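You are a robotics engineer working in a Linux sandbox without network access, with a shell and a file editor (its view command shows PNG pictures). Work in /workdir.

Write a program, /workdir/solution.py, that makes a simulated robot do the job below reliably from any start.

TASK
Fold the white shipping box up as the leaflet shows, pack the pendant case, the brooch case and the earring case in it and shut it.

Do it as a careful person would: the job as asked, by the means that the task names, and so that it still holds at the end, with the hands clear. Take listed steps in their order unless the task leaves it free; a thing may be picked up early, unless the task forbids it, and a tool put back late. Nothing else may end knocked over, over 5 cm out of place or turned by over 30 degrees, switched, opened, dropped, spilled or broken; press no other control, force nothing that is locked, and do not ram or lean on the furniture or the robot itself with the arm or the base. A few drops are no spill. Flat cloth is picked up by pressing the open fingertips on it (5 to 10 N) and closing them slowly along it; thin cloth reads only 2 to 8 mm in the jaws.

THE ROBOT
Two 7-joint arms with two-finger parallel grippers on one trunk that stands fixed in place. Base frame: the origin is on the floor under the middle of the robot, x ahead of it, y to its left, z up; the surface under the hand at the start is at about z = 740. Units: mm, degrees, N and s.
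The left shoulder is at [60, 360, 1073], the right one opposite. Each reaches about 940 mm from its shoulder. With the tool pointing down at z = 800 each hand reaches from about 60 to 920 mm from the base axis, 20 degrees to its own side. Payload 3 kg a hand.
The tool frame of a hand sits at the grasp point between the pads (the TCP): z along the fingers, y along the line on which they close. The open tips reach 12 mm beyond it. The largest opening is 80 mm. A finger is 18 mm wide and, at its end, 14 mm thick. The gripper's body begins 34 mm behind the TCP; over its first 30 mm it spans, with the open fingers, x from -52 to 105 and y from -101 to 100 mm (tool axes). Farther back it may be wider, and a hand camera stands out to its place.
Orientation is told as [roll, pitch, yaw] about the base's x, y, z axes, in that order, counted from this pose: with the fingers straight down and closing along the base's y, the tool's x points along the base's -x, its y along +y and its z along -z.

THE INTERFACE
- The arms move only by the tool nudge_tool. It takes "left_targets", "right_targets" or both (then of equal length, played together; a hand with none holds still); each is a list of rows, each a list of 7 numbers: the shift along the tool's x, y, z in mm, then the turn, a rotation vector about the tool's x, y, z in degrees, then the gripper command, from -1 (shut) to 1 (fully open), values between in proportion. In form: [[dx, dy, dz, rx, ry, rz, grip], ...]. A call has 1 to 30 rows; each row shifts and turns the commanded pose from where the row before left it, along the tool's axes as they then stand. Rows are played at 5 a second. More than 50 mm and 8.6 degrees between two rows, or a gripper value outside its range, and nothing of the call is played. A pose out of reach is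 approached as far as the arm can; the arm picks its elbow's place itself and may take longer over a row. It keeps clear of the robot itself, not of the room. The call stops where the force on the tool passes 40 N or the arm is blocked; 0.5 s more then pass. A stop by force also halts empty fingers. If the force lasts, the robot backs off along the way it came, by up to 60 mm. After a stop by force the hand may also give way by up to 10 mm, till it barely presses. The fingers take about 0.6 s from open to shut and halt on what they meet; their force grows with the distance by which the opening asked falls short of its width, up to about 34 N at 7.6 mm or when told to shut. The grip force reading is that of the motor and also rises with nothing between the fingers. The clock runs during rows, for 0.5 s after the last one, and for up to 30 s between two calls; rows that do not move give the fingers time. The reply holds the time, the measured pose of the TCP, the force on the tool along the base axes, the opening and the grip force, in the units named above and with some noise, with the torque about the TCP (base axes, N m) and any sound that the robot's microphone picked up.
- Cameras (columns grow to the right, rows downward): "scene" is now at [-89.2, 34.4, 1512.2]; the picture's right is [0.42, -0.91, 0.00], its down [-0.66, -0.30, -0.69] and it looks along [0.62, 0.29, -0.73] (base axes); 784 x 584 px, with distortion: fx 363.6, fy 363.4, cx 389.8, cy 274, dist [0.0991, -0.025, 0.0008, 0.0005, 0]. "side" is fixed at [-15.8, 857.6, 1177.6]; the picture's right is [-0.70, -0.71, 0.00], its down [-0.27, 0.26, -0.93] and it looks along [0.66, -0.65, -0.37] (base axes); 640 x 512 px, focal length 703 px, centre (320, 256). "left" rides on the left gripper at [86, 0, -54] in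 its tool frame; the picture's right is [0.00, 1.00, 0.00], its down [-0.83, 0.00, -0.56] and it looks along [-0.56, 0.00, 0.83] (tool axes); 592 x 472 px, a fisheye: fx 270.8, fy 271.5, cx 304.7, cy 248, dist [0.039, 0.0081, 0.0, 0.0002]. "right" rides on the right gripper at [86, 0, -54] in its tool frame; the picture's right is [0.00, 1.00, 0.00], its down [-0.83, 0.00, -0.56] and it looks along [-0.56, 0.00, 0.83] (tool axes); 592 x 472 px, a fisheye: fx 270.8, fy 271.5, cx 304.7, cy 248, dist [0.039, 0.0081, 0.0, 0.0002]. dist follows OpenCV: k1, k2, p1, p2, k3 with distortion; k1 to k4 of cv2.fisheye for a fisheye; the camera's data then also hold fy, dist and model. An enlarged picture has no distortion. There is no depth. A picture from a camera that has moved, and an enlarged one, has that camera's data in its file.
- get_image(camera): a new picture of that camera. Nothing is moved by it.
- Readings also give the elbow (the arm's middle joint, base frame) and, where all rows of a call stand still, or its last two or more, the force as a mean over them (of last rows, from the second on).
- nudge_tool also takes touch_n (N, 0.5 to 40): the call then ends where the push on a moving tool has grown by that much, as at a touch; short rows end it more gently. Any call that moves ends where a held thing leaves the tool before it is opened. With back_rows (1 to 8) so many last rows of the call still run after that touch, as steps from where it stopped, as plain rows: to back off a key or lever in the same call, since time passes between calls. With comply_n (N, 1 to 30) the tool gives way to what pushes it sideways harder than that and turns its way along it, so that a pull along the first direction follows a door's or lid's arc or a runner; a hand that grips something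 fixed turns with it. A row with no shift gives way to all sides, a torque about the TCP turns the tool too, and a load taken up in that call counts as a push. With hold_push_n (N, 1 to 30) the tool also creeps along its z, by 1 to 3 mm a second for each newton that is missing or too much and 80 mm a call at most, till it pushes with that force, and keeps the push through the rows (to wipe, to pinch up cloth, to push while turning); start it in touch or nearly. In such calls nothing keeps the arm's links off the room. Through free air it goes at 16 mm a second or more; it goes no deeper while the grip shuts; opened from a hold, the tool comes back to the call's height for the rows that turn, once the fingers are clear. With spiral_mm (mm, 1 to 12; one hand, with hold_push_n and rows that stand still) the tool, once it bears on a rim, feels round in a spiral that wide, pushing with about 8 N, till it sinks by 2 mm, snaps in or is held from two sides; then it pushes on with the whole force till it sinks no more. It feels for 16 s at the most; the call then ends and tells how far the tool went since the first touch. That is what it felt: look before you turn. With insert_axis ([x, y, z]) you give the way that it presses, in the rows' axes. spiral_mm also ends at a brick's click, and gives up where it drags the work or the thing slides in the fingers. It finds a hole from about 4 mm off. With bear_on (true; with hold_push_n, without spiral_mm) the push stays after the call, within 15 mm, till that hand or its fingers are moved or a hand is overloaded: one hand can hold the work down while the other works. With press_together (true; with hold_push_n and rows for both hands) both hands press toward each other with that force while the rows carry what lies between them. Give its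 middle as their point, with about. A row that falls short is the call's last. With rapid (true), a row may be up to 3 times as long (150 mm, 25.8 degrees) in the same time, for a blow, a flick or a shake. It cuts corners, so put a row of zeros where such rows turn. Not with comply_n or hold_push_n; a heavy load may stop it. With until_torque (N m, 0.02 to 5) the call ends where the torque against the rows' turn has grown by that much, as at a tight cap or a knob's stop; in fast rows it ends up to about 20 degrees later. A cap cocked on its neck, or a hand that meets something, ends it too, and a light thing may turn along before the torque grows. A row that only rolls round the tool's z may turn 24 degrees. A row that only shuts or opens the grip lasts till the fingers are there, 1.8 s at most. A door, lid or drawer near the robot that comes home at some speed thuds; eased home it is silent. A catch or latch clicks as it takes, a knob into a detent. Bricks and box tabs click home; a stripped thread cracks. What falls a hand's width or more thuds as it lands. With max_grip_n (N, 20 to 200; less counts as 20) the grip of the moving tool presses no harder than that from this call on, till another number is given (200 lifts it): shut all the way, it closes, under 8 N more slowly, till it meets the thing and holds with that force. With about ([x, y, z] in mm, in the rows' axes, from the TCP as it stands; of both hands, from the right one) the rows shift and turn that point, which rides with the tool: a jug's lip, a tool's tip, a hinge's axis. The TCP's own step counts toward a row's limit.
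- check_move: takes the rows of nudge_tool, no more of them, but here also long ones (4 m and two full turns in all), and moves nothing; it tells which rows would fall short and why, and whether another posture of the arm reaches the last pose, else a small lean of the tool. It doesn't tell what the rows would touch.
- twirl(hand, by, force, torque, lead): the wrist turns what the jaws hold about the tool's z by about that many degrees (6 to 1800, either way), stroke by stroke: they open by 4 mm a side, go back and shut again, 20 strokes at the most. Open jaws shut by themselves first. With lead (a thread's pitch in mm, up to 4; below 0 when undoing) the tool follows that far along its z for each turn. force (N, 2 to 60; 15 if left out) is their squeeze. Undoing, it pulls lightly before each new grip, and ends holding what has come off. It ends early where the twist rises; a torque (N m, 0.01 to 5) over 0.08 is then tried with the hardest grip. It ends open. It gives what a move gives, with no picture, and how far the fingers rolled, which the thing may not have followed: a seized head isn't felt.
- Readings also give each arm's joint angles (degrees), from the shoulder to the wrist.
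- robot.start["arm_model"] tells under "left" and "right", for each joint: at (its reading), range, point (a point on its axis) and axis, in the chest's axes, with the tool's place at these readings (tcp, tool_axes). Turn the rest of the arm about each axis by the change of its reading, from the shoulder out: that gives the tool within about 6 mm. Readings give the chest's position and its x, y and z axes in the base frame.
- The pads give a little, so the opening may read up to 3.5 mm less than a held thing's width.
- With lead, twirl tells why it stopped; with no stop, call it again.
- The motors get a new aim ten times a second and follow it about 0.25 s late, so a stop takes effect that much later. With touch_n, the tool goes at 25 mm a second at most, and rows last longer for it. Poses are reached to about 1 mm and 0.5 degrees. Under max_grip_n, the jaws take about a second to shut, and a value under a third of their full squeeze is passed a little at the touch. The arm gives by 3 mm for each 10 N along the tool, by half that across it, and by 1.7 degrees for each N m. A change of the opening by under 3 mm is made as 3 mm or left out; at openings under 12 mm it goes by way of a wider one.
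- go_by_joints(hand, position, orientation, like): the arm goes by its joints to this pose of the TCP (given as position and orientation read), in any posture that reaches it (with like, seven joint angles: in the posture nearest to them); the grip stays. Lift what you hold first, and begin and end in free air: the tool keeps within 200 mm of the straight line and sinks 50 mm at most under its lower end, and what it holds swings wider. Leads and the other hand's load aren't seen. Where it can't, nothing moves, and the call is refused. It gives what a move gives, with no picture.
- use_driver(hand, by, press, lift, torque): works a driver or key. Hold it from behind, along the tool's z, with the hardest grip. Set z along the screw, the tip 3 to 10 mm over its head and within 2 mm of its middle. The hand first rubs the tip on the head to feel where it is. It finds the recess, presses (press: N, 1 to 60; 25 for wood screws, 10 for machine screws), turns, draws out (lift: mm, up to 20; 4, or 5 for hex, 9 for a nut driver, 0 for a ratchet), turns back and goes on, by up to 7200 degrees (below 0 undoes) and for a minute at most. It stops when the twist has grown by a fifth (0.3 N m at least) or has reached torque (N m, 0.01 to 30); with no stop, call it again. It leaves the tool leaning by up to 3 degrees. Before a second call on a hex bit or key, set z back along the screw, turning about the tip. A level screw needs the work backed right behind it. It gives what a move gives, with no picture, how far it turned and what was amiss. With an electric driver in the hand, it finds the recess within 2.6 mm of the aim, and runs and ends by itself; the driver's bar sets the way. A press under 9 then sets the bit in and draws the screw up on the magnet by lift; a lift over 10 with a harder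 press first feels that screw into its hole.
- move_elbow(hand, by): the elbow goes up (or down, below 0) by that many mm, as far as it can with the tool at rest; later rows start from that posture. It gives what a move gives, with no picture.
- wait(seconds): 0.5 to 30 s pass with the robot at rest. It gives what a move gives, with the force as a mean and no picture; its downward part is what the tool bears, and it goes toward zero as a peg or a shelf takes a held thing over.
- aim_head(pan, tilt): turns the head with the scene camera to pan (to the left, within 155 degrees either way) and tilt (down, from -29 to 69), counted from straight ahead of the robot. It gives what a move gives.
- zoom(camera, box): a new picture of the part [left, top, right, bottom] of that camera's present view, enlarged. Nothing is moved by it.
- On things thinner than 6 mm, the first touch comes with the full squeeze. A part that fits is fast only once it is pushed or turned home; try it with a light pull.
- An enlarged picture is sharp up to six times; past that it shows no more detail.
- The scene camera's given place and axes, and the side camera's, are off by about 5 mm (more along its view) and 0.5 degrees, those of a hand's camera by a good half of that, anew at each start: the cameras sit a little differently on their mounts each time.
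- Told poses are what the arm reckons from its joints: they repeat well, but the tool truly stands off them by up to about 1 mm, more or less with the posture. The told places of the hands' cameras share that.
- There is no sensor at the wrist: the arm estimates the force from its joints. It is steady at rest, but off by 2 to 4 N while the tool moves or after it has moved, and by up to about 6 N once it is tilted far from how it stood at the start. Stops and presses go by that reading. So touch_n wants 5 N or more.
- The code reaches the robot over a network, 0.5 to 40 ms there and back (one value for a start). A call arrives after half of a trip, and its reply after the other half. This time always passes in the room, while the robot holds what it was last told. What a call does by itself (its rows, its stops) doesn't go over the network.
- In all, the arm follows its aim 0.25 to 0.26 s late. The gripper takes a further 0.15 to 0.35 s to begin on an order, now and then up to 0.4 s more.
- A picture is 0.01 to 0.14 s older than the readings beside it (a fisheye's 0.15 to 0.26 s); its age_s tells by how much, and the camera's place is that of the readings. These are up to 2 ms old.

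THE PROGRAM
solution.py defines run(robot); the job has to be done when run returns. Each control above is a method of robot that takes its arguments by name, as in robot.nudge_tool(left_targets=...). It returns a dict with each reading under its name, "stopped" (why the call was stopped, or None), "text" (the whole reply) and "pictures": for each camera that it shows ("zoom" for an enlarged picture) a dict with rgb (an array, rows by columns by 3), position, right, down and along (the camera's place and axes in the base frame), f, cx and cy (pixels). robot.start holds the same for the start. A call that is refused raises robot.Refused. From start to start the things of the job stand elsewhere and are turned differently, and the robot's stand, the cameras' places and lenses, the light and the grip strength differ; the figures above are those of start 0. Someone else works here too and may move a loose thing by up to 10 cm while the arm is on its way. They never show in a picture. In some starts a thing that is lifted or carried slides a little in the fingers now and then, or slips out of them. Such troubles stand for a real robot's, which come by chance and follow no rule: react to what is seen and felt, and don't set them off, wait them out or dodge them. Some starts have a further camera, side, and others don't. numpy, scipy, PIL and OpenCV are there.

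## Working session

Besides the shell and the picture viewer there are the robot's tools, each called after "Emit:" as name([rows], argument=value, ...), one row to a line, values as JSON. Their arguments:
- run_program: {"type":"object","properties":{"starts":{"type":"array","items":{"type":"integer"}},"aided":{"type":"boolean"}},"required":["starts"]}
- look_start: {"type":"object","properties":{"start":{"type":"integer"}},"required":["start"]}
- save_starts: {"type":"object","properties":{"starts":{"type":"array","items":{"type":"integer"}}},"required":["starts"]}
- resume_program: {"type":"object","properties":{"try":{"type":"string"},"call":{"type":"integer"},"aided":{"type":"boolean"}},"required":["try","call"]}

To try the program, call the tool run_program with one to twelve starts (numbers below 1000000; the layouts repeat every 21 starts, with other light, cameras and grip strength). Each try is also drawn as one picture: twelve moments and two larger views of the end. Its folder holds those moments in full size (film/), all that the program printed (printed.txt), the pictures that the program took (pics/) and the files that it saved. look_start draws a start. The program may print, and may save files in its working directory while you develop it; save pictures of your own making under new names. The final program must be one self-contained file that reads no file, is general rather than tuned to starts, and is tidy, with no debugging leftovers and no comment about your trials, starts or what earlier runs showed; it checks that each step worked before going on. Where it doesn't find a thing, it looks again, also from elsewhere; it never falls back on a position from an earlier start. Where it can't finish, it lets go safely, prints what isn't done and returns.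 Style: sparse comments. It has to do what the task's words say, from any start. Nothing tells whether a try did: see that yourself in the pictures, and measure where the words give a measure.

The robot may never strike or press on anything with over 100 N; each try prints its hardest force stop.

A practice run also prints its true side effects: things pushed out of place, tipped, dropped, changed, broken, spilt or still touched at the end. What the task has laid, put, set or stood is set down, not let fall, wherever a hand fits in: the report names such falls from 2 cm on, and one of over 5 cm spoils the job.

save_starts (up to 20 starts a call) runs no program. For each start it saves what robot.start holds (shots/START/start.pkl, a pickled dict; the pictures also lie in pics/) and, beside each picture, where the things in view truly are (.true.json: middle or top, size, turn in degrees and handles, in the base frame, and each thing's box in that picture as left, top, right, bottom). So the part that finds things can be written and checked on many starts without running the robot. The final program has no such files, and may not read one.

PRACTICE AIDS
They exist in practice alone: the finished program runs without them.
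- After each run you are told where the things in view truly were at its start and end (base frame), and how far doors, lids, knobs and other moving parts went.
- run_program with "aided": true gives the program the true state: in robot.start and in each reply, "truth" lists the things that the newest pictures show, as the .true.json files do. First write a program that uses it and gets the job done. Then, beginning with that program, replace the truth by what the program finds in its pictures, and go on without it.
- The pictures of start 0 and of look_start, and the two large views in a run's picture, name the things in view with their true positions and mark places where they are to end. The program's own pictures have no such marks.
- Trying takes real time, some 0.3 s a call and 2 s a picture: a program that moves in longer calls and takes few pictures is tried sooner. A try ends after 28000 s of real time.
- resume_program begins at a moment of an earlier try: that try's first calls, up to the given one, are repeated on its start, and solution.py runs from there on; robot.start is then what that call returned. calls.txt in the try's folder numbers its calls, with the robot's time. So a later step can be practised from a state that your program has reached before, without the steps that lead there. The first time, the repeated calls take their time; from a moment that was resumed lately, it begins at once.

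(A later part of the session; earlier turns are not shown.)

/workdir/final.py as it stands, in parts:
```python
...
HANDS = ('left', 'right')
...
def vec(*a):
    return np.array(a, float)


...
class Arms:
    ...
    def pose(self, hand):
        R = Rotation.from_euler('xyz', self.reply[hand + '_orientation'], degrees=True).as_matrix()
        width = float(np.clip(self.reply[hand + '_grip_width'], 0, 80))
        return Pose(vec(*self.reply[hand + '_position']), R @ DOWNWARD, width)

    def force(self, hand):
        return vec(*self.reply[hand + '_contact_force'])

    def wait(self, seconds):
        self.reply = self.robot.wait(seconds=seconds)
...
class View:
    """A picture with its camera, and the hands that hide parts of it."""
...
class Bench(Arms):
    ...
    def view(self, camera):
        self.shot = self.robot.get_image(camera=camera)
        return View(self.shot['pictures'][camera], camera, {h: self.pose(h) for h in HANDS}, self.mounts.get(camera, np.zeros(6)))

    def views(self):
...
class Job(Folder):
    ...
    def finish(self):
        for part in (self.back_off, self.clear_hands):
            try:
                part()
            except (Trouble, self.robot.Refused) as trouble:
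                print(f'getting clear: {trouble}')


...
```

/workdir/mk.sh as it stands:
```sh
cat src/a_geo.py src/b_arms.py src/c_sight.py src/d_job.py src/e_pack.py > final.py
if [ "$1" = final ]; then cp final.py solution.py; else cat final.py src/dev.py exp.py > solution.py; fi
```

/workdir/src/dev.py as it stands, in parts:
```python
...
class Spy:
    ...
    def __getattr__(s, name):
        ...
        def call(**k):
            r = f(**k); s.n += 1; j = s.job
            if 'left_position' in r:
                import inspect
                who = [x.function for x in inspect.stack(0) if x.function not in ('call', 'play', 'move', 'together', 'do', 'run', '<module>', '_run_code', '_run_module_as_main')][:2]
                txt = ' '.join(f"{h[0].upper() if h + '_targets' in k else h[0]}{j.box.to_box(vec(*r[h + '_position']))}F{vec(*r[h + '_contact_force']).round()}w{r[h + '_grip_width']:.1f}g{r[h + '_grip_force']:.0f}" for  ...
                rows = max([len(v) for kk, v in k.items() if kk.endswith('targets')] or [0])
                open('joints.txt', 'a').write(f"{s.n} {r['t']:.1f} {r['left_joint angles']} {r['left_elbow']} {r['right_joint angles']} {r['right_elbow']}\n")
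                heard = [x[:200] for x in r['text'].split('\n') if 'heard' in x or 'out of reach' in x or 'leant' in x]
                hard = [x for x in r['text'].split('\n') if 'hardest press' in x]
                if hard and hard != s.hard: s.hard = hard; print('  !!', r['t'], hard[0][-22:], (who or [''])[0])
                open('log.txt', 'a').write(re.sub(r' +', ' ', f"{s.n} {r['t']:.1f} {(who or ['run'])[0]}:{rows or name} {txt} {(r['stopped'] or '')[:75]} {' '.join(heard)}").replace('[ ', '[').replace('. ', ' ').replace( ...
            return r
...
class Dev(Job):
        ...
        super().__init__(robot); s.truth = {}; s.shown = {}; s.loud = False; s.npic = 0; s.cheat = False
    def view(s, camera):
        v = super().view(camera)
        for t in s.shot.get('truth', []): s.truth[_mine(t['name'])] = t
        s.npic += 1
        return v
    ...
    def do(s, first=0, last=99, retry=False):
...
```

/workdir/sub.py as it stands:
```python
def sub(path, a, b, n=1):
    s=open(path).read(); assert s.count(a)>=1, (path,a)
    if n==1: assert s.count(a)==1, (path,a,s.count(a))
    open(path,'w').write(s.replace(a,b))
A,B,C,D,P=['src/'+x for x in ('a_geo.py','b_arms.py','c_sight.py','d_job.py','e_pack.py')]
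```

View /workdir/runs/088_start46/film.png

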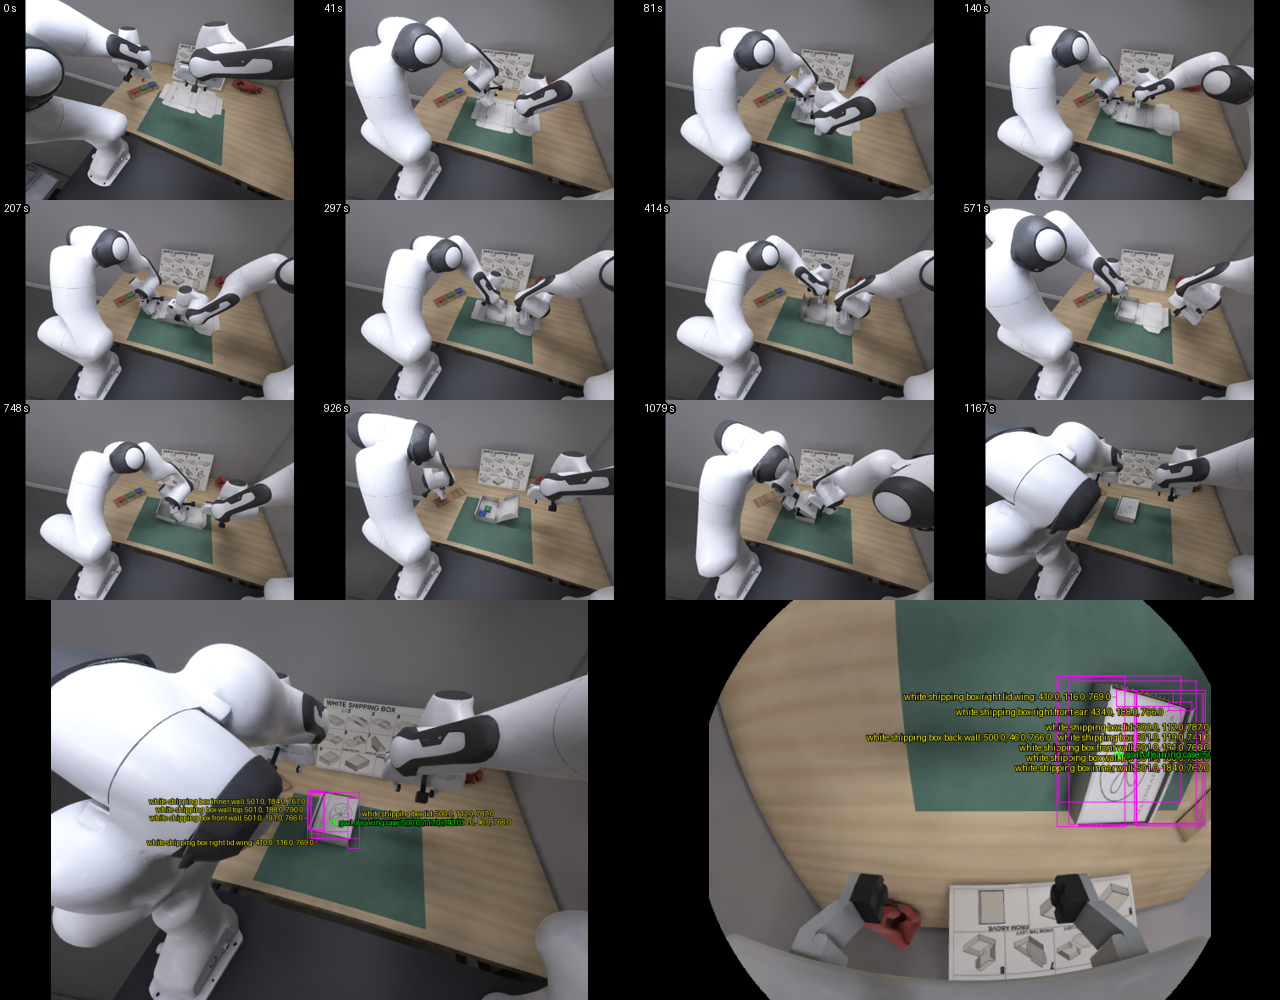

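```bash
cd /workdir; python3 - <<'E'
from sub import *
sub(B, """    def force(self, hand):
        return vec(*self.reply[hand + '_contact_force'])

""", "")
sub(D, """        self.shot = self.robot.get_image(camera=camera)
        return View(self.shot['pictures'][camera], camera, {h: self.pose(h) for h in HANDS}, self.mounts.get(camera, np.zeros(6)))
""", """        picture = self.robot.get_image(camera=camera)['pictures'][camera]
        return View(picture, camera, {h: self.pose(h) for h in HANDS}, self.mounts.get(camera, np.zeros(6)))
""")
s=open('src/dev.py').read()
s=s.replace("""            r = f(**k); s.n += 1; j = s.job
""","""            r = f(**k); s.n += 1; j = s.job; s.last = r
""")
s=s.replace("""        for t in s.shot.get('truth', []): s.truth""","""        for t in s.robot.last.get('truth', []): s.truth""")
s=s.replace("""    def view(s, camera):
""","""    def force(s, hand): return vec(*s.reply[hand + '_contact_force'])
    def view(s, camera):
""")
open('src/dev.py','w').write(s)
E
cat > exp.py <<'E'
def run(robot):
    j = Dev(robot)
    j.do(0, retry=True)
    j.finish()
E
sh mk.sh final; python3 -c "import solution; print('ok')"; ls v | head -50
```

```text
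ok
a.png
m1.png
m2.png
```

Emit:
run_program(starts=[55,56,57,58,59,60,61,62,63,64], aided=false)

```text
start 55: the program ran to its end; ended at 1029 s after 639 calls; force stops 0; side effects: none; picture: runs/089_start55/film.png
truly, at the start (base frame, mm): white shipping box middle [620.0, 120.0, 741.0], turned -180.0 degrees; pendant case middle [761.0, 405.0, 756.0], turned 64.0 degrees; white shipping box inside top [620.0, 118.0, 743.0], turned -180.0 degrees; brooch case middle [682.0, 436.0, 756.0], turned 69.0 degrees; earring case middle [605.0, 466.0, 756.0], turned 74.0 degrees; white shipping box back wall middle [620.0, 24.0, 741.0], turned to -0.0 degrees (shut 90.0, open 0.0); white shipping box right back ear middle [500.0, 24.0, 741.0], turned to 0.0 degrees (shut 90.0, open 0.0); white shipping box lid middle [620.0, -67.0, 741.0], turned to 0.0 degrees (shut 90.0, open 0.0); white shipping box right side middle [499.0, 120.0, 741.0], turned to 0.0 degrees (shut 90.0, open 0.0); white shipping box right lid wing middle [510.0, -70.0, 741.0], turned to 0.0 degrees (shut 90.0, open 0.0); white shipping box left back ear middle [740.0, 24.0, 741.0], turned to 0.0 degrees (shut 90.0, open 0.0); white shipping box left lid wing middle [730.0, -70.0, 741.0], turned to 0.0 degrees (shut 90.0, open 0.0); white shipping box left side middle [741.0, 120.0, 741.0], turned to 0.0 degrees (shut 90.0, open 0.0); white shipping box lid flap middle [620.0, -153.0, 741.0], turned to 0.0 degrees (shut 90.0, open 0.0); white shipping box front wall middle [620.0, 215.0, 741.0], turned to -0.0 degrees (shut 90.0, open 0.0); white shipping box right front ear middle [499.0, 217.0, 741.0], turned to -0.0 degrees (shut 90.0, open 0.0)
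truly, at the end (base frame, mm): white shipping box middle [502.0, 115.0, 741.0], turned -180.0 degrees; pendant case middle [447.0, 112.0, 753.0], turned 90.0 degrees; white shipping box inside top [502.0, 114.0, 743.0], turned -180.0 degrees; brooch case middle [505.0, 112.0, 753.0], turned 90.0 degrees; earring case middle [561.0, 112.0, 753.0], turned 90.0 degrees; white shipping box wall top middle [502.0, 184.0, 790.0], turned to 85.5 degrees (shut 90.0, open 0.0); white shipping box front wall middle [502.0, 187.0, 766.0], turned to 89.4 degrees (shut 90.0, open 0.0); white shipping box inner wall middle [502.0, 180.0, 766.0], turned to 93.6 degrees (shut 90.0, open 0.0); white shipping box lid flap middle [502.0, 175.0, 767.0], turned to 85.9 degrees (shut 90.0, open 0.0); white shipping box right front ear middle [434.0, 184.0, 766.0], turned to 89.6 degrees (shut 90.0, open 0.0); white shipping box left front ear middle [569.0, 184.0, 766.0], turned to 89.6 degrees (shut 90.0, open 0.0); white shipping box lid middle [502.0, 108.0, 788.0], turned to 93.8 degrees (shut 90.0, open 0.0); white shipping box back wall middle [502.0, 43.0, 766.0], turned to 87.5 degrees (shut 90.0, open 0.0); white shipping box right back ear middle [432.0, 47.0, 766.0], turned to 89.5 degrees (shut 90.0, open 0.0); white shipping box left back ear middle [572.0, 47.0, 766.0], turned to 89.5 degrees (shut 90.0, open 0.0); white shipping box right lid wing middle [411.0, 111.0, 770.0], turned to 93.2 degrees (shut 90.0, open 0.0)
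truly, parts that move: white shipping box back wall turns from 90 (shut) to 0 (open) degrees: -0 at the start, -1.7 to 90.6 on the way, 87.5 at the end; white shipping box right back ear turns from 90 (shut) to 0 (open) degrees: 0 at the start, -20.1 to 156.1 on the way, 89.5 at the end; white shipping box lid turns from 90 (shut) to 0 (open) degrees: 0 at the start, -2.5 to 93.8 on the way, 93.8 at the end; white shipping box right side turns from 90 (shut) to 0 (open) degrees: 0 at the start, 0 to 144.9 on the way, 89.4 at the end; white shipping box right lid wing turns from 90 (shut) to 0 (open) degrees: 0 at the start, 0 to 157.5 on the way, 93.2 at the end; white shipping box left back ear turns from 90 (shut) to 0 (open) degrees: 0 at the start, -23.4 to 158.4 on the way, 89.5 at the end; white shipping box left lid wing turns from 90 (shut) to 0 (open) degrees: 0 at the start, 0 to 159.6 on the way, 94.4 at the end; white shipping box left side turns from 90 (shut) to 0 (open) degrees: 0 at the start, 0 to 146.2 on the way, 89.4 at the end
raising the sides: the near side did not come up
The box is folded, packed and shut.

start 56: the program ran to its end; ended at 991 s after 618 calls; force stops 1, the hardest at 40 N; side effects: none; picture: runs/089_start56/film.png
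truly, at the start (base frame, mm): white shipping box middle [620.0, 120.0, 741.0], turned -180.0 degrees; pendant case middle [508.0, 386.0, 756.0], turned -67.0 degrees; white shipping box inside top [620.0, 118.0, 743.0], turned -180.0 degrees; brooch case middle [583.0, 426.0, 756.0], turned -62.0 degrees; earring case middle [656.0, 466.0, 756.0], turned -57.0 degrees; white shipping box right back ear middle [500.0, 24.0, 741.0], turned to 0.0 degrees (shut 90.0, open 0.0); white shipping box right side middle [499.0, 120.0, 741.0], turned to 0.0 degrees (shut 90.0, open 0.0); white shipping box right lid wing middle [510.0, -70.0, 741.0], turned to 0.0 degrees (shut 90.0, open 0.0); white shipping box back wall middle [620.0, 24.0, 741.0], turned to -0.0 degrees (shut 90.0, open 0.0); order board middle [583.0, 426.0, 743.0], turned -62.0 degrees; white shipping box lid middle [620.0, -67.0, 741.0], turned to 0.0 degrees (shut 90.0, open 0.0); white shipping box right front ear middle [499.0, 217.0, 741.0], turned to -0.0 degrees (shut 90.0, open 0.0); white shipping box lid flap middle [620.0, -153.0, 741.0], turned to 0.0 degrees (shut 90.0, open 0.0); white shipping box front wall middle [620.0, 215.0, 741.0], turned to -0.0 degrees (shut 90.0, open 0.0); white shipping box inner wall middle [620.0, 270.0, 741.0], turned to 0.0 degrees (shut 90.0, open 0.0); white shipping box wall top middle [620.0, 243.0, 741.0], turned to -0.0 degrees (shut 90.0, open 0.0)
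truly, at the end (base frame, mm): white shipping box middle [501.0, 120.0, 741.0], turned -180.0 degrees; pendant case middle [447.0, 113.0, 753.0], turned -90.0 degrees; white shipping box inside top [501.0, 118.0, 743.0], turned -180.0 degrees; brooch case middle [504.0, 113.0, 753.0], turned -90.0 degrees; earring case middle [558.0, 113.0, 753.0], turned -90.0 degrees; white shipping box wall top middle [501.0, 188.0, 789.0], turned to 92.1 degrees (shut 90.0, open 0.0); white shipping box front wall middle [501.0, 192.0, 766.0], turned to 89.4 degrees (shut 90.0, open 0.0); white shipping box inner wall middle [501.0, 185.0, 766.0], turned to 87.1 degrees (shut 90.0, open 0.0); white shipping box lid flap middle [501.0, 180.0, 766.0], turned to 85.7 degrees (shut 90.0, open 0.0); white shipping box right front ear middle [433.0, 188.0, 766.0], turned to 89.6 degrees (shut 90.0, open 0.0); white shipping box left front ear middle [568.0, 189.0, 766.0], turned to 89.6 degrees (shut 90.0, open 0.0); white shipping box lid middle [501.0, 113.0, 788.0], turned to 94.0 degrees (shut 90.0, open 0.0); white shipping box back wall middle [502.0, 47.0, 766.0], turned to 87.5 degrees (shut 90.0, open 0.0); white shipping box right back ear middle [432.0, 51.0, 766.0], turned to 89.4 degrees (shut 90.0, open 0.0); white shipping box left back ear middle [571.0, 52.0, 766.0], turned to 89.4 degrees (shut 90.0, open 0.0); white shipping box right lid wing middle [410.0, 115.0, 770.0], turned to 91.9 degrees (shut 90.0, open 0.0)
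truly, parts that move: white shipping box right back ear turns from 90 (shut) to 0 (open) degrees: 0 at the start, -16.6 to 159.1 on the way, 89.4 at the end; white shipping box right side turns from 90 (shut) to 0 (open) degrees: 0 at the start, 0 to 143.5 on the way, 89.5 at the end; white shipping box right lid wing turns from 90 (shut) to 0 (open) degrees: 0 at the start, 0 to 155.1 on the way, 91.9 at the end; white shipping box back wall turns from 90 (shut) to 0 (open) degrees: -0 at the start, -1 to 90.6 on the way, 87.5 at the end; white shipping box lid turns from 90 (shut) to 0 (open) degrees: 0 at the start, -2.6 to 94 on the way, 94 at the end; white shipping box right front ear turns from 90 (shut) to 0 (open) degrees: -0 at the start, -16.3 to 140.8 on the way, 89.6 at the end; white shipping box lid flap turns from 90 (shut) to 0 (open) degrees: 0 at the start, 0 to 111.1 on the way, 85.7 at the end; white shipping box front wall turns from 90 (shut) to 0 (open) degrees: -0 at the start, -0 to 91.9 on the way, 89.4 at the end
raising the back wall: stopped in row 5 (right hand): the force on the tool passed its limit at 40 N (the readings are from after the stop); the commanded pose is now the measured one
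The box is folded, packed and shut.

start 57: the program ran to its end; ended at 971 s after 605 calls; force stops 0; side effects: none; picture: runs/089_start57/film.png
truly, at the start (base frame, mm): white shipping box middle [670.0, 120.0, 741.0], turned -180.0 degrees; pendant case middle [588.0, 494.0, 756.0], turned 119.0 degrees; white shipping box inside top [670.0, 118.0, 743.0], turned -180.0 degrees; brooch case middle [518.0, 446.0, 756.0], turned 124.0 degrees; earring case middle [449.0, 399.0, 756.0], turned 129.0 degrees; white shipping box right back ear middle [550.0, 24.0, 741.0], turned to 0.0 degrees (shut 90.0, open 0.0); white shipping box right side middle [549.0, 120.0, 741.0], turned to 0.0 degrees (shut 90.0, open 0.0); order board middle [518.0, 446.0, 743.0], turned 124.0 degrees; white shipping box right lid wing middle [560.0, -70.0, 741.0], turned to 0.0 degrees (shut 90.0, open 0.0); white shipping box right front ear middle [549.0, 217.0, 741.0], turned to -0.0 degrees (shut 90.0, open 0.0); white shipping box back wall middle [670.0, 24.0, 741.0], turned to -0.0 degrees (shut 90.0, open 0.0); white shipping box lid middle [670.0, -67.0, 741.0], turned to 0.0 degrees (shut 90.0, open 0.0); white shipping box front wall middle [670.0, 215.0, 741.0], turned to -0.0 degrees (shut 90.0, open 0.0); white shipping box wall top middle [670.0, 243.0, 741.0], turned to -0.0 degrees (shut 90.0, open 0.0); white shipping box lid flap middle [670.0, -153.0, 741.0], turned to 0.0 degrees (shut 90.0, open 0.0); white shipping box inner wall middle [670.0, 270.0, 741.0], turned to 0.0 degrees (shut 90.0, open 0.0)
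truly, at the end (base frame, mm): white shipping box middle [504.0, 119.0, 741.0], turned 179.0 degrees; pendant case middle [450.0, 117.0, 753.0], turned 89.0 degrees; white shipping box inside top [504.0, 117.0, 743.0], turned 179.0 degrees; brooch case middle [508.0, 116.0, 753.0], turned 89.0 degrees; earring case middle [561.0, 115.0, 753.0], turned 89.0 degrees; white shipping box wall top middle [505.0, 187.0, 790.0], turned to 81.8 degrees (shut 90.0, open 0.0); white shipping box front wall middle [505.0, 191.0, 766.0], turned to 89.5 degrees (shut 90.0, open 0.0); white shipping box inner wall middle [505.0, 183.0, 767.0], turned to 97.3 degrees (shut 90.0, open 0.0); white shipping box lid flap middle [505.0, 179.0, 768.0], turned to 86.4 degrees (shut 90.0, open 0.0); white shipping box right front ear middle [437.0, 188.0, 766.0], turned to 89.6 degrees (shut 90.0, open 0.0); white shipping box left front ear middle [573.0, 186.0, 766.0], turned to 89.6 degrees (shut 90.0, open 0.0); white shipping box lid middle [504.0, 112.0, 789.0], turned to 93.3 degrees (shut 90.0, open 0.0); white shipping box back wall middle [503.0, 46.0, 766.0], turned to 87.4 degrees (shut 90.0, open 0.0); white shipping box right back ear middle [433.0, 51.0, 766.0], turned to 89.6 degrees (shut 90.0, open 0.0); white shipping box left back ear middle [573.0, 49.0, 766.0], turned to 89.4 degrees (shut 90.0, open 0.0); white shipping box right lid wing middle [413.0, 116.0, 770.0], turned to 92.4 degrees (shut 90.0, open 0.0)
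truly, parts that move: white shipping box right back ear turns from 90 (shut) to 0 (open) degrees: 0 at the start, -19.4 to 158.7 on the way, 89.6 at the end; white shipping box right side turns from 90 (shut) to 0 (open) degrees: 0 at the start, 0 to 144.6 on the way, 89.3 at the end; white shipping box right lid wing turns from 90 (shut) to 0 (open) degrees: 0 at the start, 0 to 156.2 on the way, 92.4 at the end; white shipping box right front ear turns from 90 (shut) to 0 (open) degrees: -0 at the start, -19.1 to 142 on the way, 89.6 at the end; white shipping box back wall turns from 90 (shut) to 0 (open) degrees: -0 at the start, -1.2 to 90.6 on the way, 87.4 at the end; white shipping box lid turns from 90 (shut) to 0 (open) degrees: 0 at the start, -2.6 to 93.3 on the way, 93.3 at the end; white shipping box front wall turns from 90 (shut) to 0 (open) degrees: -0 at the start, -0 to 90.9 on the way, 89.5 at the end; white shipping box wall top turns from 90 (shut) to 0 (open) degrees: -0 at the start, -0.2 to 97.4 on the way, 81.8 at the end
The box is folded, packed and shut.

start 58: the program ran to its end; ended at 1037 s after 661 calls; force stops 0; side effects: none; picture: runs/089_start58/film.png
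truly, at the start (base frame, mm): white shipping box middle [670.0, 120.0, 741.0], turned -180.0 degrees; pendant case middle [685.0, 406.0, 756.0], turned 100.0 degrees; white shipping box inside top [670.0, 118.0, 743.0], turned -180.0 degrees; brooch case middle [603.0, 384.0, 756.0], turned 105.0 degrees; earring case middle [523.0, 362.0, 756.0], turned 110.0 degrees; order board middle [603.0, 384.0, 743.0], turned 105.0 degrees; white shipping box right lid wing middle [560.0, -70.0, 741.0], turned to 0.0 degrees (shut 90.0, open 0.0); white shipping box right back ear middle [550.0, 24.0, 741.0], turned to 0.0 degrees (shut 90.0, open 0.0); white shipping box right side middle [549.0, 120.0, 741.0], turned to 0.0 degrees (shut 90.0, open 0.0); white shipping box right front ear middle [549.0, 217.0, 741.0], turned to -0.0 degrees (shut 90.0, open 0.0); white shipping box lid middle [670.0, -67.0, 741.0], turned to 0.0 degrees (shut 90.0, open 0.0); white shipping box inner wall middle [670.0, 270.0, 741.0], turned to 0.0 degrees (shut 90.0, open 0.0); white shipping box back wall middle [670.0, 24.0, 741.0], turned to -0.0 degrees (shut 90.0, open 0.0); white shipping box lid flap middle [670.0, -153.0, 741.0], turned to 0.0 degrees (shut 90.0, open 0.0); white shipping box wall top middle [670.0, 243.0, 741.0], turned to -0.0 degrees (shut 90.0, open 0.0); white shipping box front wall middle [670.0, 215.0, 741.0], turned to -0.0 degrees (shut 90.0, open 0.0)
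truly, at the end (base frame, mm): white shipping box middle [504.0, 118.0, 741.0], turned -180.0 degrees; pendant case middle [450.0, 112.0, 753.0], turned 88.0 degrees; white shipping box inside top [504.0, 116.0, 743.0], turned -180.0 degrees; brooch case middle [508.0, 114.0, 753.0], turned 89.0 degrees; earring case middle [561.0, 115.0, 753.0], turned 90.0 degrees; white shipping box wall top middle [503.0, 186.0, 790.0], turned to 79.9 degrees (shut 90.0, open 0.0); white shipping box front wall middle [503.0, 189.0, 766.0], turned to 89.5 degrees (shut 90.0, open 0.0); white shipping box inner wall middle [503.0, 182.0, 767.0], turned to 99.1 degrees (shut 90.0, open 0.0); white shipping box lid flap middle [503.0, 178.0, 765.0], turned to 85.3 degrees (shut 90.0, open 0.0); white shipping box right front ear middle [436.0, 186.0, 766.0], turned to 89.6 degrees (shut 90.0, open 0.0); white shipping box left front ear middle [571.0, 187.0, 766.0], turned to 89.6 degrees (shut 90.0, open 0.0); white shipping box lid middle [504.0, 111.0, 787.0], turned to 94.4 degrees (shut 90.0, open 0.0); white shipping box back wall middle [504.0, 45.0, 766.0], turned to 87.5 degrees (shut 90.0, open 0.0); white shipping box right back ear middle [434.0, 49.0, 766.0], turned to 89.7 degrees (shut 90.0, open 0.0); order board middle [603.0, 384.0, 743.0], turned 105.0 degrees; white shipping box left back ear middle [574.0, 50.0, 766.0], turned to 89.4 degrees (shut 90.0, open 0.0)
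truly, parts that move: white shipping box right lid wing turns from 90 (shut) to 0 (open) degrees: 0 at the start, 0 to 164.1 on the way, 97.6 at the end; white shipping box right back ear turns from 90 (shut) to 0 (open) degrees: 0 at the start, -19.6 to 158.3 on the way, 89.7 at the end; white shipping box right side turns from 90 (shut) to 0 (open) degrees: 0 at the start, 0 to 144.7 on the way, 89.6 at the end; white shipping box right front ear turns from 90 (shut) to 0 (open) degrees: -0 at the start, -19.3 to 140.5 on the way, 89.6 at the end; white shipping box lid turns from 90 (shut) to 0 (open) degrees: 0 at the start, -2.5 to 94.4 on the way, 94.4 at the end; white shipping box inner wall turns from 90 (shut) to 0 (open) degrees: 0 at the start, 0 to 108.8 on the way, 99.1 at the end; white shipping box back wall turns from 90 (shut) to 0 (open) degrees: -0 at the start, -1.2 to 90.6 on the way, 87.5 at the end; white shipping box lid flap turns from 90 (shut) to 0 (open) degrees: 0 at the start, 0 to 108 on the way, 85.3 at the end
packing the earring case: the earring case has moved
The box is folded, packed and shut.

start 59: the program ran to its end; ended at 1012 s after 633 calls; force stops 0; side effects: none; picture: runs/089_start59/film.png
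truly, at the start (base frame, mm): white shipping box middle [670.0, 120.0, 741.0], turned -180.0 degrees; pendant case middle [621.0, 415.0, 756.0], turned -70.0 degrees; white shipping box inside top [670.0, 118.0, 743.0], turned -180.0 degrees; brooch case middle [698.0, 451.0, 756.0], turned -65.0 degrees; earring case middle [773.0, 486.0, 756.0], turned -60.0 degrees; white shipping box right back ear middle [550.0, 24.0, 741.0], turned to 0.0 degrees (shut 90.0, open 0.0); white shipping box right lid wing middle [560.0, -70.0, 741.0], turned to 0.0 degrees (shut 90.0, open 0.0); white shipping box right side middle [549.0, 120.0, 741.0], turned to 0.0 degrees (shut 90.0, open 0.0); white shipping box back wall middle [670.0, 24.0, 741.0], turned to -0.0 degrees (shut 90.0, open 0.0); white shipping box lid middle [670.0, -67.0, 741.0], turned to 0.0 degrees (shut 90.0, open 0.0); white shipping box right front ear middle [549.0, 217.0, 741.0], turned to -0.0 degrees (shut 90.0, open 0.0); white shipping box lid flap middle [670.0, -153.0, 741.0], turned to 0.0 degrees (shut 90.0, open 0.0); white shipping box front wall middle [670.0, 215.0, 741.0], turned to -0.0 degrees (shut 90.0, open 0.0); white shipping box inner wall middle [670.0, 270.0, 741.0], turned to 0.0 degrees (shut 90.0, open 0.0); order board middle [698.0, 451.0, 743.0], turned -65.0 degrees; white shipping box left back ear middle [790.0, 24.0, 741.0], turned to 0.0 degrees (shut 90.0, open 0.0)
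truly, at the end (base frame, mm): white shipping box middle [503.0, 119.0, 741.0], turned 180.0 degrees; pendant case middle [446.0, 116.0, 753.0], turned -91.0 degrees; white shipping box inside top [503.0, 117.0, 743.0], turned 180.0 degrees; brooch case middle [507.0, 115.0, 753.0], turned -91.0 degrees; earring case middle [562.0, 116.0, 753.0], turned -91.0 degrees; white shipping box wall top middle [503.0, 188.0, 790.0], turned to 87.9 degrees (shut 90.0, open 0.0); white shipping box front wall middle [503.0, 191.0, 766.0], turned to 89.4 degrees (shut 90.0, open 0.0); white shipping box inner wall middle [503.0, 184.0, 766.0], turned to 91.3 degrees (shut 90.0, open 0.0); white shipping box lid flap middle [503.0, 179.0, 765.0], turned to 85.1 degrees (shut 90.0, open 0.0); white shipping box right front ear middle [436.0, 188.0, 766.0], turned to 89.6 degrees (shut 90.0, open 0.0); white shipping box left front ear middle [570.0, 187.0, 766.0], turned to 89.6 degrees (shut 90.0, open 0.0); white shipping box lid middle [503.0, 112.0, 787.0], turned to 94.6 degrees (shut 90.0, open 0.0); white shipping box back wall middle [503.0, 46.0, 766.0], turned to 87.5 degrees (shut 90.0, open 0.0); white shipping box right back ear middle [433.0, 51.0, 766.0], turned to 89.6 degrees (shut 90.0, open 0.0); white shipping box left back ear middle [573.0, 51.0, 766.0], turned to 89.4 degrees (shut 90.0, open 0.0); white shipping box right lid wing middle [412.0, 114.0, 769.0], turned to 92.1 degrees (shut 90.0, open 0.0)
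truly, parts that move: white shipping box right back ear turns from 90 (shut) to 0 (open) degrees: 0 at the start, -19.3 to 156.6 on the way, 89.6 at the end; white shipping box right lid wing turns from 90 (shut) to 0 (open) degrees: 0 at the start, 0 to 156 on the way, 92.1 at the end; white shipping box right side turns from 90 (shut) to 0 (open) degrees: 0 at the start, 0 to 144.6 on the way, 89.6 at the end; white shipping box back wall turns from 90 (shut) to 0 (open) degrees: -0 at the start, -1.8 to 90.6 on the way, 87.5 at the end; white shipping box lid turns from 90 (shut) to 0 (open) degrees: 0 at the start, -2.5 to 94.6 on the way, 94.6 at the end; white shipping box right front ear turns from 90 (shut) to 0 (open) degrees: -0 at the start, -19 to 141.1 on the way, 89.6 at the end; white shipping box lid flap turns from 90 (shut) to 0 (open) degrees: 0 at the start, 0 to 108.3 on the way, 85.1 at the end; white shipping box front wall turns from 90 (shut) to 0 (open) degrees: -0 at the start, -0.5 to 90.6 on the way, 89.4 at the end
The box is folded, packed and shut.

start 60: the program ran to its end; ended at 981 s after 600 calls; force stops 0; side effects: none; picture: runs/089_start60/film.png
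truly, at the start (base frame, mm): white shipping box middle [670.0, 120.0, 741.0], turned -180.0 degrees; pendant case middle [634.0, 399.0, 756.0], turned -77.0 degrees; white shipping box inside top [670.0, 118.0, 743.0], turned -180.0 degrees; brooch case middle [715.0, 425.0, 756.0], turned -72.0 degrees; earring case middle [794.0, 451.0, 756.0], turned -67.0 degrees; white shipping box back wall middle [670.0, 24.0, 741.0], turned to -0.0 degrees (shut 90.0, open 0.0); white shipping box lid middle [670.0, -67.0, 741.0], turned to 0.0 degrees (shut 90.0, open 0.0); white shipping box right lid wing middle [560.0, -70.0, 741.0], turned to 0.0 degrees (shut 90.0, open 0.0); white shipping box right back ear middle [550.0, 24.0, 741.0], turned to 0.0 degrees (shut 90.0, open 0.0); white shipping box lid flap middle [670.0, -153.0, 741.0], turned to 0.0 degrees (shut 90.0, open 0.0); white shipping box left lid wing middle [780.0, -70.0, 741.0], turned to 0.0 degrees (shut 90.0, open 0.0); white shipping box left back ear middle [790.0, 24.0, 741.0], turned to 0.0 degrees (shut 90.0, open 0.0); white shipping box right side middle [549.0, 120.0, 741.0], turned to 0.0 degrees (shut 90.0, open 0.0); white shipping box left side middle [791.0, 120.0, 741.0], turned to 0.0 degrees (shut 90.0, open 0.0); box leaflet middle [930.0, 60.0, 873.0], turned -90.0 degrees; white shipping box front wall middle [670.0, 215.0, 741.0], turned to -0.0 degrees (shut 90.0, open 0.0)
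truly, at the end (base frame, mm): white shipping box middle [504.0, 116.0, 741.0], turned 180.0 degrees; pendant case middle [450.0, 112.0, 753.0], turned -91.0 degrees; white shipping box inside top [504.0, 115.0, 743.0], turned 180.0 degrees; brooch case middle [507.0, 112.0, 753.0], turned -91.0 degrees; earring case middle [561.0, 112.0, 753.0], turned -91.0 degrees; white shipping box wall top middle [505.0, 185.0, 790.0], turned to 80.3 degrees (shut 90.0, open 0.0); white shipping box front wall middle [505.0, 188.0, 766.0], turned to 89.5 degrees (shut 90.0, open 0.0); white shipping box inner wall middle [505.0, 181.0, 767.0], turned to 98.8 degrees (shut 90.0, open 0.0); white shipping box lid flap middle [505.0, 177.0, 765.0], turned to 85.3 degrees (shut 90.0, open 0.0); white shipping box right front ear middle [437.0, 185.0, 766.0], turned to 89.6 degrees (shut 90.0, open 0.0); white shipping box left front ear middle [572.0, 185.0, 766.0], turned to 89.6 degrees (shut 90.0, open 0.0); white shipping box lid middle [504.0, 109.0, 787.0], turned to 94.4 degrees (shut 90.0, open 0.0); white shipping box back wall middle [504.0, 44.0, 766.0], turned to 87.5 degrees (shut 90.0, open 0.0); white shipping box right back ear middle [434.0, 48.0, 766.0], turned to 89.7 degrees (shut 90.0, open 0.0); white shipping box left back ear middle [574.0, 48.0, 766.0], turned to 89.4 degrees (shut 90.0, open 0.0); white shipping box right lid wing middle [413.0, 112.0, 769.0], turned to 92.2 degrees (shut 90.0, open 0.0)
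truly, parts that move: white shipping box back wall turns from 90 (shut) to 0 (open) degrees: -0 at the start, -1.4 to 90.6 on the way, 87.5 at the end; white shipping box lid turns from 90 (shut) to 0 (open) degrees: 0 at the start, -2.5 to 94.4 on the way, 94.4 at the end; white shipping box right lid wing turns from 90 (shut) to 0 (open) degrees: 0 at the start, 0 to 156.1 on the way, 92.2 at the end; white shipping box right back ear turns from 90 (shut) to 0 (open) degrees: 0 at the start, -19.7 to 157.3 on the way, 89.7 at the end; white shipping box lid flap turns from 90 (shut) to 0 (open) degrees: 0 at the start, 0 to 108.5 on the way, 85.3 at the end; white shipping box left lid wing turns from 90 (shut) to 0 (open) degrees: 0 at the start, 0 to 158.1 on the way, 93.4 at the end; white shipping box left back ear turns from 90 (shut) to 0 (open) degrees: 0 at the start, -27.8 to 157.1 on the way, 89.4 at the end; white shipping box right side turns from 90 (shut) to 0 (open) degrees: 0 at the start, 0 to 144.8 on the way, 89.6 at the end
The box is folded, packed and shut.

start 61: the program ran to its end; ended at 1006 s after 626 calls; force stops 1, the hardest at 40 N; side effects: none; picture: runs/089_start61/film.png
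truly, at the start (base frame, mm): white shipping box middle [670.0, 120.0, 741.0], turned -180.0 degrees; pendant case middle [677.0, 381.0, 756.0], turned 92.0 degrees; white shipping box inside top [670.0, 118.0, 743.0], turned -180.0 degrees; brooch case middle [593.0, 370.0, 756.0], turned 97.0 degrees; earring case middle [510.0, 360.0, 756.0], turned 102.0 degrees; white shipping box back wall middle [670.0, 24.0, 741.0], turned to -0.0 degrees (shut 90.0, open 0.0); white shipping box lid middle [670.0, -67.0, 741.0], turned to 0.0 degrees (shut 90.0, open 0.0); order board middle [593.0, 370.0, 743.0], turned 97.0 degrees; white shipping box left lid wing middle [780.0, -70.0, 741.0], turned to 0.0 degrees (shut 90.0, open 0.0); white shipping box left back ear middle [790.0, 24.0, 741.0], turned to 0.0 degrees (shut 90.0, open 0.0); white shipping box right lid wing middle [560.0, -70.0, 741.0], turned to 0.0 degrees (shut 90.0, open 0.0); white shipping box right back ear middle [550.0, 24.0, 741.0], turned to 0.0 degrees (shut 90.0, open 0.0); white shipping box lid flap middle [670.0, -153.0, 741.0], turned to 0.0 degrees (shut 90.0, open 0.0); box leaflet middle [930.0, 60.0, 873.0], turned -90.0 degrees; white shipping box left side middle [791.0, 120.0, 741.0], turned to 0.0 degrees (shut 90.0, open 0.0); white shipping box right side middle [549.0, 120.0, 741.0], turned to 0.0 degrees (shut 90.0, open 0.0)
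truly, at the end (base frame, mm): white shipping box middle [500.0, 118.0, 741.0], turned -180.0 degrees; pendant case middle [447.0, 113.0, 753.0], turned 90.0 degrees; white shipping box inside top [500.0, 116.0, 743.0], turned -180.0 degrees; brooch case middle [506.0, 115.0, 753.0], turned 89.0 degrees; earring case middle [558.0, 114.0, 753.0], turned 89.0 degrees; white shipping box wall top middle [500.0, 186.0, 790.0], turned to 81.8 degrees (shut 90.0, open 0.0); white shipping box front wall middle [500.0, 190.0, 766.0], turned to 89.5 degrees (shut 90.0, open 0.0); white shipping box inner wall middle [500.0, 183.0, 767.0], turned to 97.2 degrees (shut 90.0, open 0.0); white shipping box lid flap middle [500.0, 178.0, 768.0], turned to 86.6 degrees (shut 90.0, open 0.0); white shipping box right front ear middle [433.0, 186.0, 766.0], turned to 89.6 degrees (shut 90.0, open 0.0); white shipping box left front ear middle [568.0, 186.0, 766.0], turned to 89.6 degrees (shut 90.0, open 0.0); white shipping box lid middle [500.0, 111.0, 788.0], turned to 93.1 degrees (shut 90.0, open 0.0); white shipping box back wall middle [500.0, 45.0, 766.0], turned to 87.8 degrees (shut 90.0, open 0.0); order board middle [593.0, 370.0, 743.0], turned 97.0 degrees; white shipping box right back ear middle [431.0, 51.0, 766.0], turned to 92.5 degrees (shut 90.0, open 0.0); white shipping box left back ear middle [570.0, 51.0, 766.0], turned to 92.5 degrees (shut 90.0, open 0.0)
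truly, parts that move: white shipping box back wall turns from 90 (shut) to 0 (open) degrees: -0 at the start, -0.7 to 90.6 on the way, 87.8 at the end; white shipping box lid turns from 90 (shut) to 0 (open) degrees: 0 at the start, -2.6 to 93.1 on the way, 93.1 at the end; white shipping box left lid wing turns from 90 (shut) to 0 (open) degrees: 0 at the start, 0 to 158.6 on the way, 94.3 at the end; white shipping box left back ear turns from 90 (shut) to 0 (open) degrees: 0 at the start, -24.3 to 158.4 on the way, 92.5 at the end; white shipping box right lid wing turns from 90 (shut) to 0 (open) degrees: 0 at the start, 0 to 156.4 on the way, 93 at the end; white shipping box right back ear turns from 90 (shut) to 0 (open) degrees: 0 at the start, -18.4 to 157.1 on the way, 92.5 at the end; white shipping box lid flap turns from 90 (shut) to 0 (open) degrees: 0 at the start, 0 to 108.4 on the way, 86.6 at the end; white shipping box left side turns from 90 (shut) to 0 (open) degrees: 0 at the start, 0 to 146.5 on the way, 89.4 at the end
raising the sides: stopped in row 10 (left hand): the force on the tool passed its limit at 40 N (the readings are from after the stop); the commanded pose is now the measured one
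The box is folded, packed and shut.

start 62: the program ran to its end; ended at 956 s after 599 calls; force stops 0; side effects: none; picture: runs/089_start62/film.png
truly, at the start (base frame, mm): white shipping box middle [620.0, 120.0, 741.0], turned -180.0 degrees; pendant case middle [589.0, 495.0, 756.0], turned 137.0 degrees; white shipping box inside top [620.0, 118.0, 743.0], turned -180.0 degrees; brooch case middle [537.0, 428.0, 756.0], turned 142.0 degrees; earring case middle [486.0, 362.0, 756.0], turned 147.0 degrees; white shipping box back wall middle [620.0, 24.0, 741.0], turned to -0.0 degrees (shut 90.0, open 0.0); white shipping box lid middle [620.0, -67.0, 741.0], turned to 0.0 degrees (shut 90.0, open 0.0); white shipping box left back ear middle [740.0, 24.0, 741.0], turned to 0.0 degrees (shut 90.0, open 0.0); white shipping box left lid wing middle [730.0, -70.0, 741.0], turned to 0.0 degrees (shut 90.0, open 0.0); box leaflet middle [880.0, 60.0, 873.0], turned -90.0 degrees; white shipping box lid flap middle [620.0, -153.0, 741.0], turned to 0.0 degrees (shut 90.0, open 0.0); white shipping box left side middle [741.0, 120.0, 741.0], turned to 0.0 degrees (shut 90.0, open 0.0); white shipping box right lid wing middle [510.0, -70.0, 741.0], turned to 0.0 degrees (shut 90.0, open 0.0); white shipping box right back ear middle [500.0, 24.0, 741.0], turned to 0.0 degrees (shut 90.0, open 0.0); white shipping box right side middle [499.0, 120.0, 741.0], turned to 0.0 degrees (shut 90.0, open 0.0); white shipping box front wall middle [620.0, 215.0, 741.0], turned to -0.0 degrees (shut 90.0, open 0.0)
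truly, at the end (base frame, mm): white shipping box middle [503.0, 117.0, 741.0], turned 180.0 degrees; pendant case middle [447.0, 115.0, 753.0], turned 179.0 degrees; white shipping box inside top [503.0, 116.0, 743.0], turned 180.0 degrees; brooch case middle [506.0, 114.0, 753.0], turned 179.0 degrees; earring case middle [561.0, 114.0, 753.0], turned 179.0 degrees; white shipping box wall top middle [503.0, 186.0, 790.0], turned to 80.3 degrees (shut 90.0, open 0.0); white shipping box front wall middle [503.0, 189.0, 766.0], turned to 89.5 degrees (shut 90.0, open 0.0); white shipping box inner wall middle [503.0, 182.0, 767.0], turned to 98.7 degrees (shut 90.0, open 0.0); white shipping box lid flap middle [503.0, 178.0, 767.0], turned to 86.0 degrees (shut 90.0, open 0.0); white shipping box right front ear middle [436.0, 186.0, 766.0], turned to 89.6 degrees (shut 90.0, open 0.0); white shipping box left front ear middle [571.0, 185.0, 766.0], turned to 89.6 degrees (shut 90.0, open 0.0); white shipping box lid middle [503.0, 110.0, 788.0], turned to 93.7 degrees (shut 90.0, open 0.0); white shipping box back wall middle [502.0, 45.0, 766.0], turned to 87.5 degrees (shut 90.0, open 0.0); white shipping box right back ear middle [432.0, 50.0, 766.0], turned to 89.6 degrees (shut 90.0, open 0.0); order board middle [537.0, 428.0, 743.0], turned 142.0 degrees; white shipping box left back ear middle [572.0, 48.0, 766.0], turned to 89.4 degrees (shut 90.0, open 0.0)
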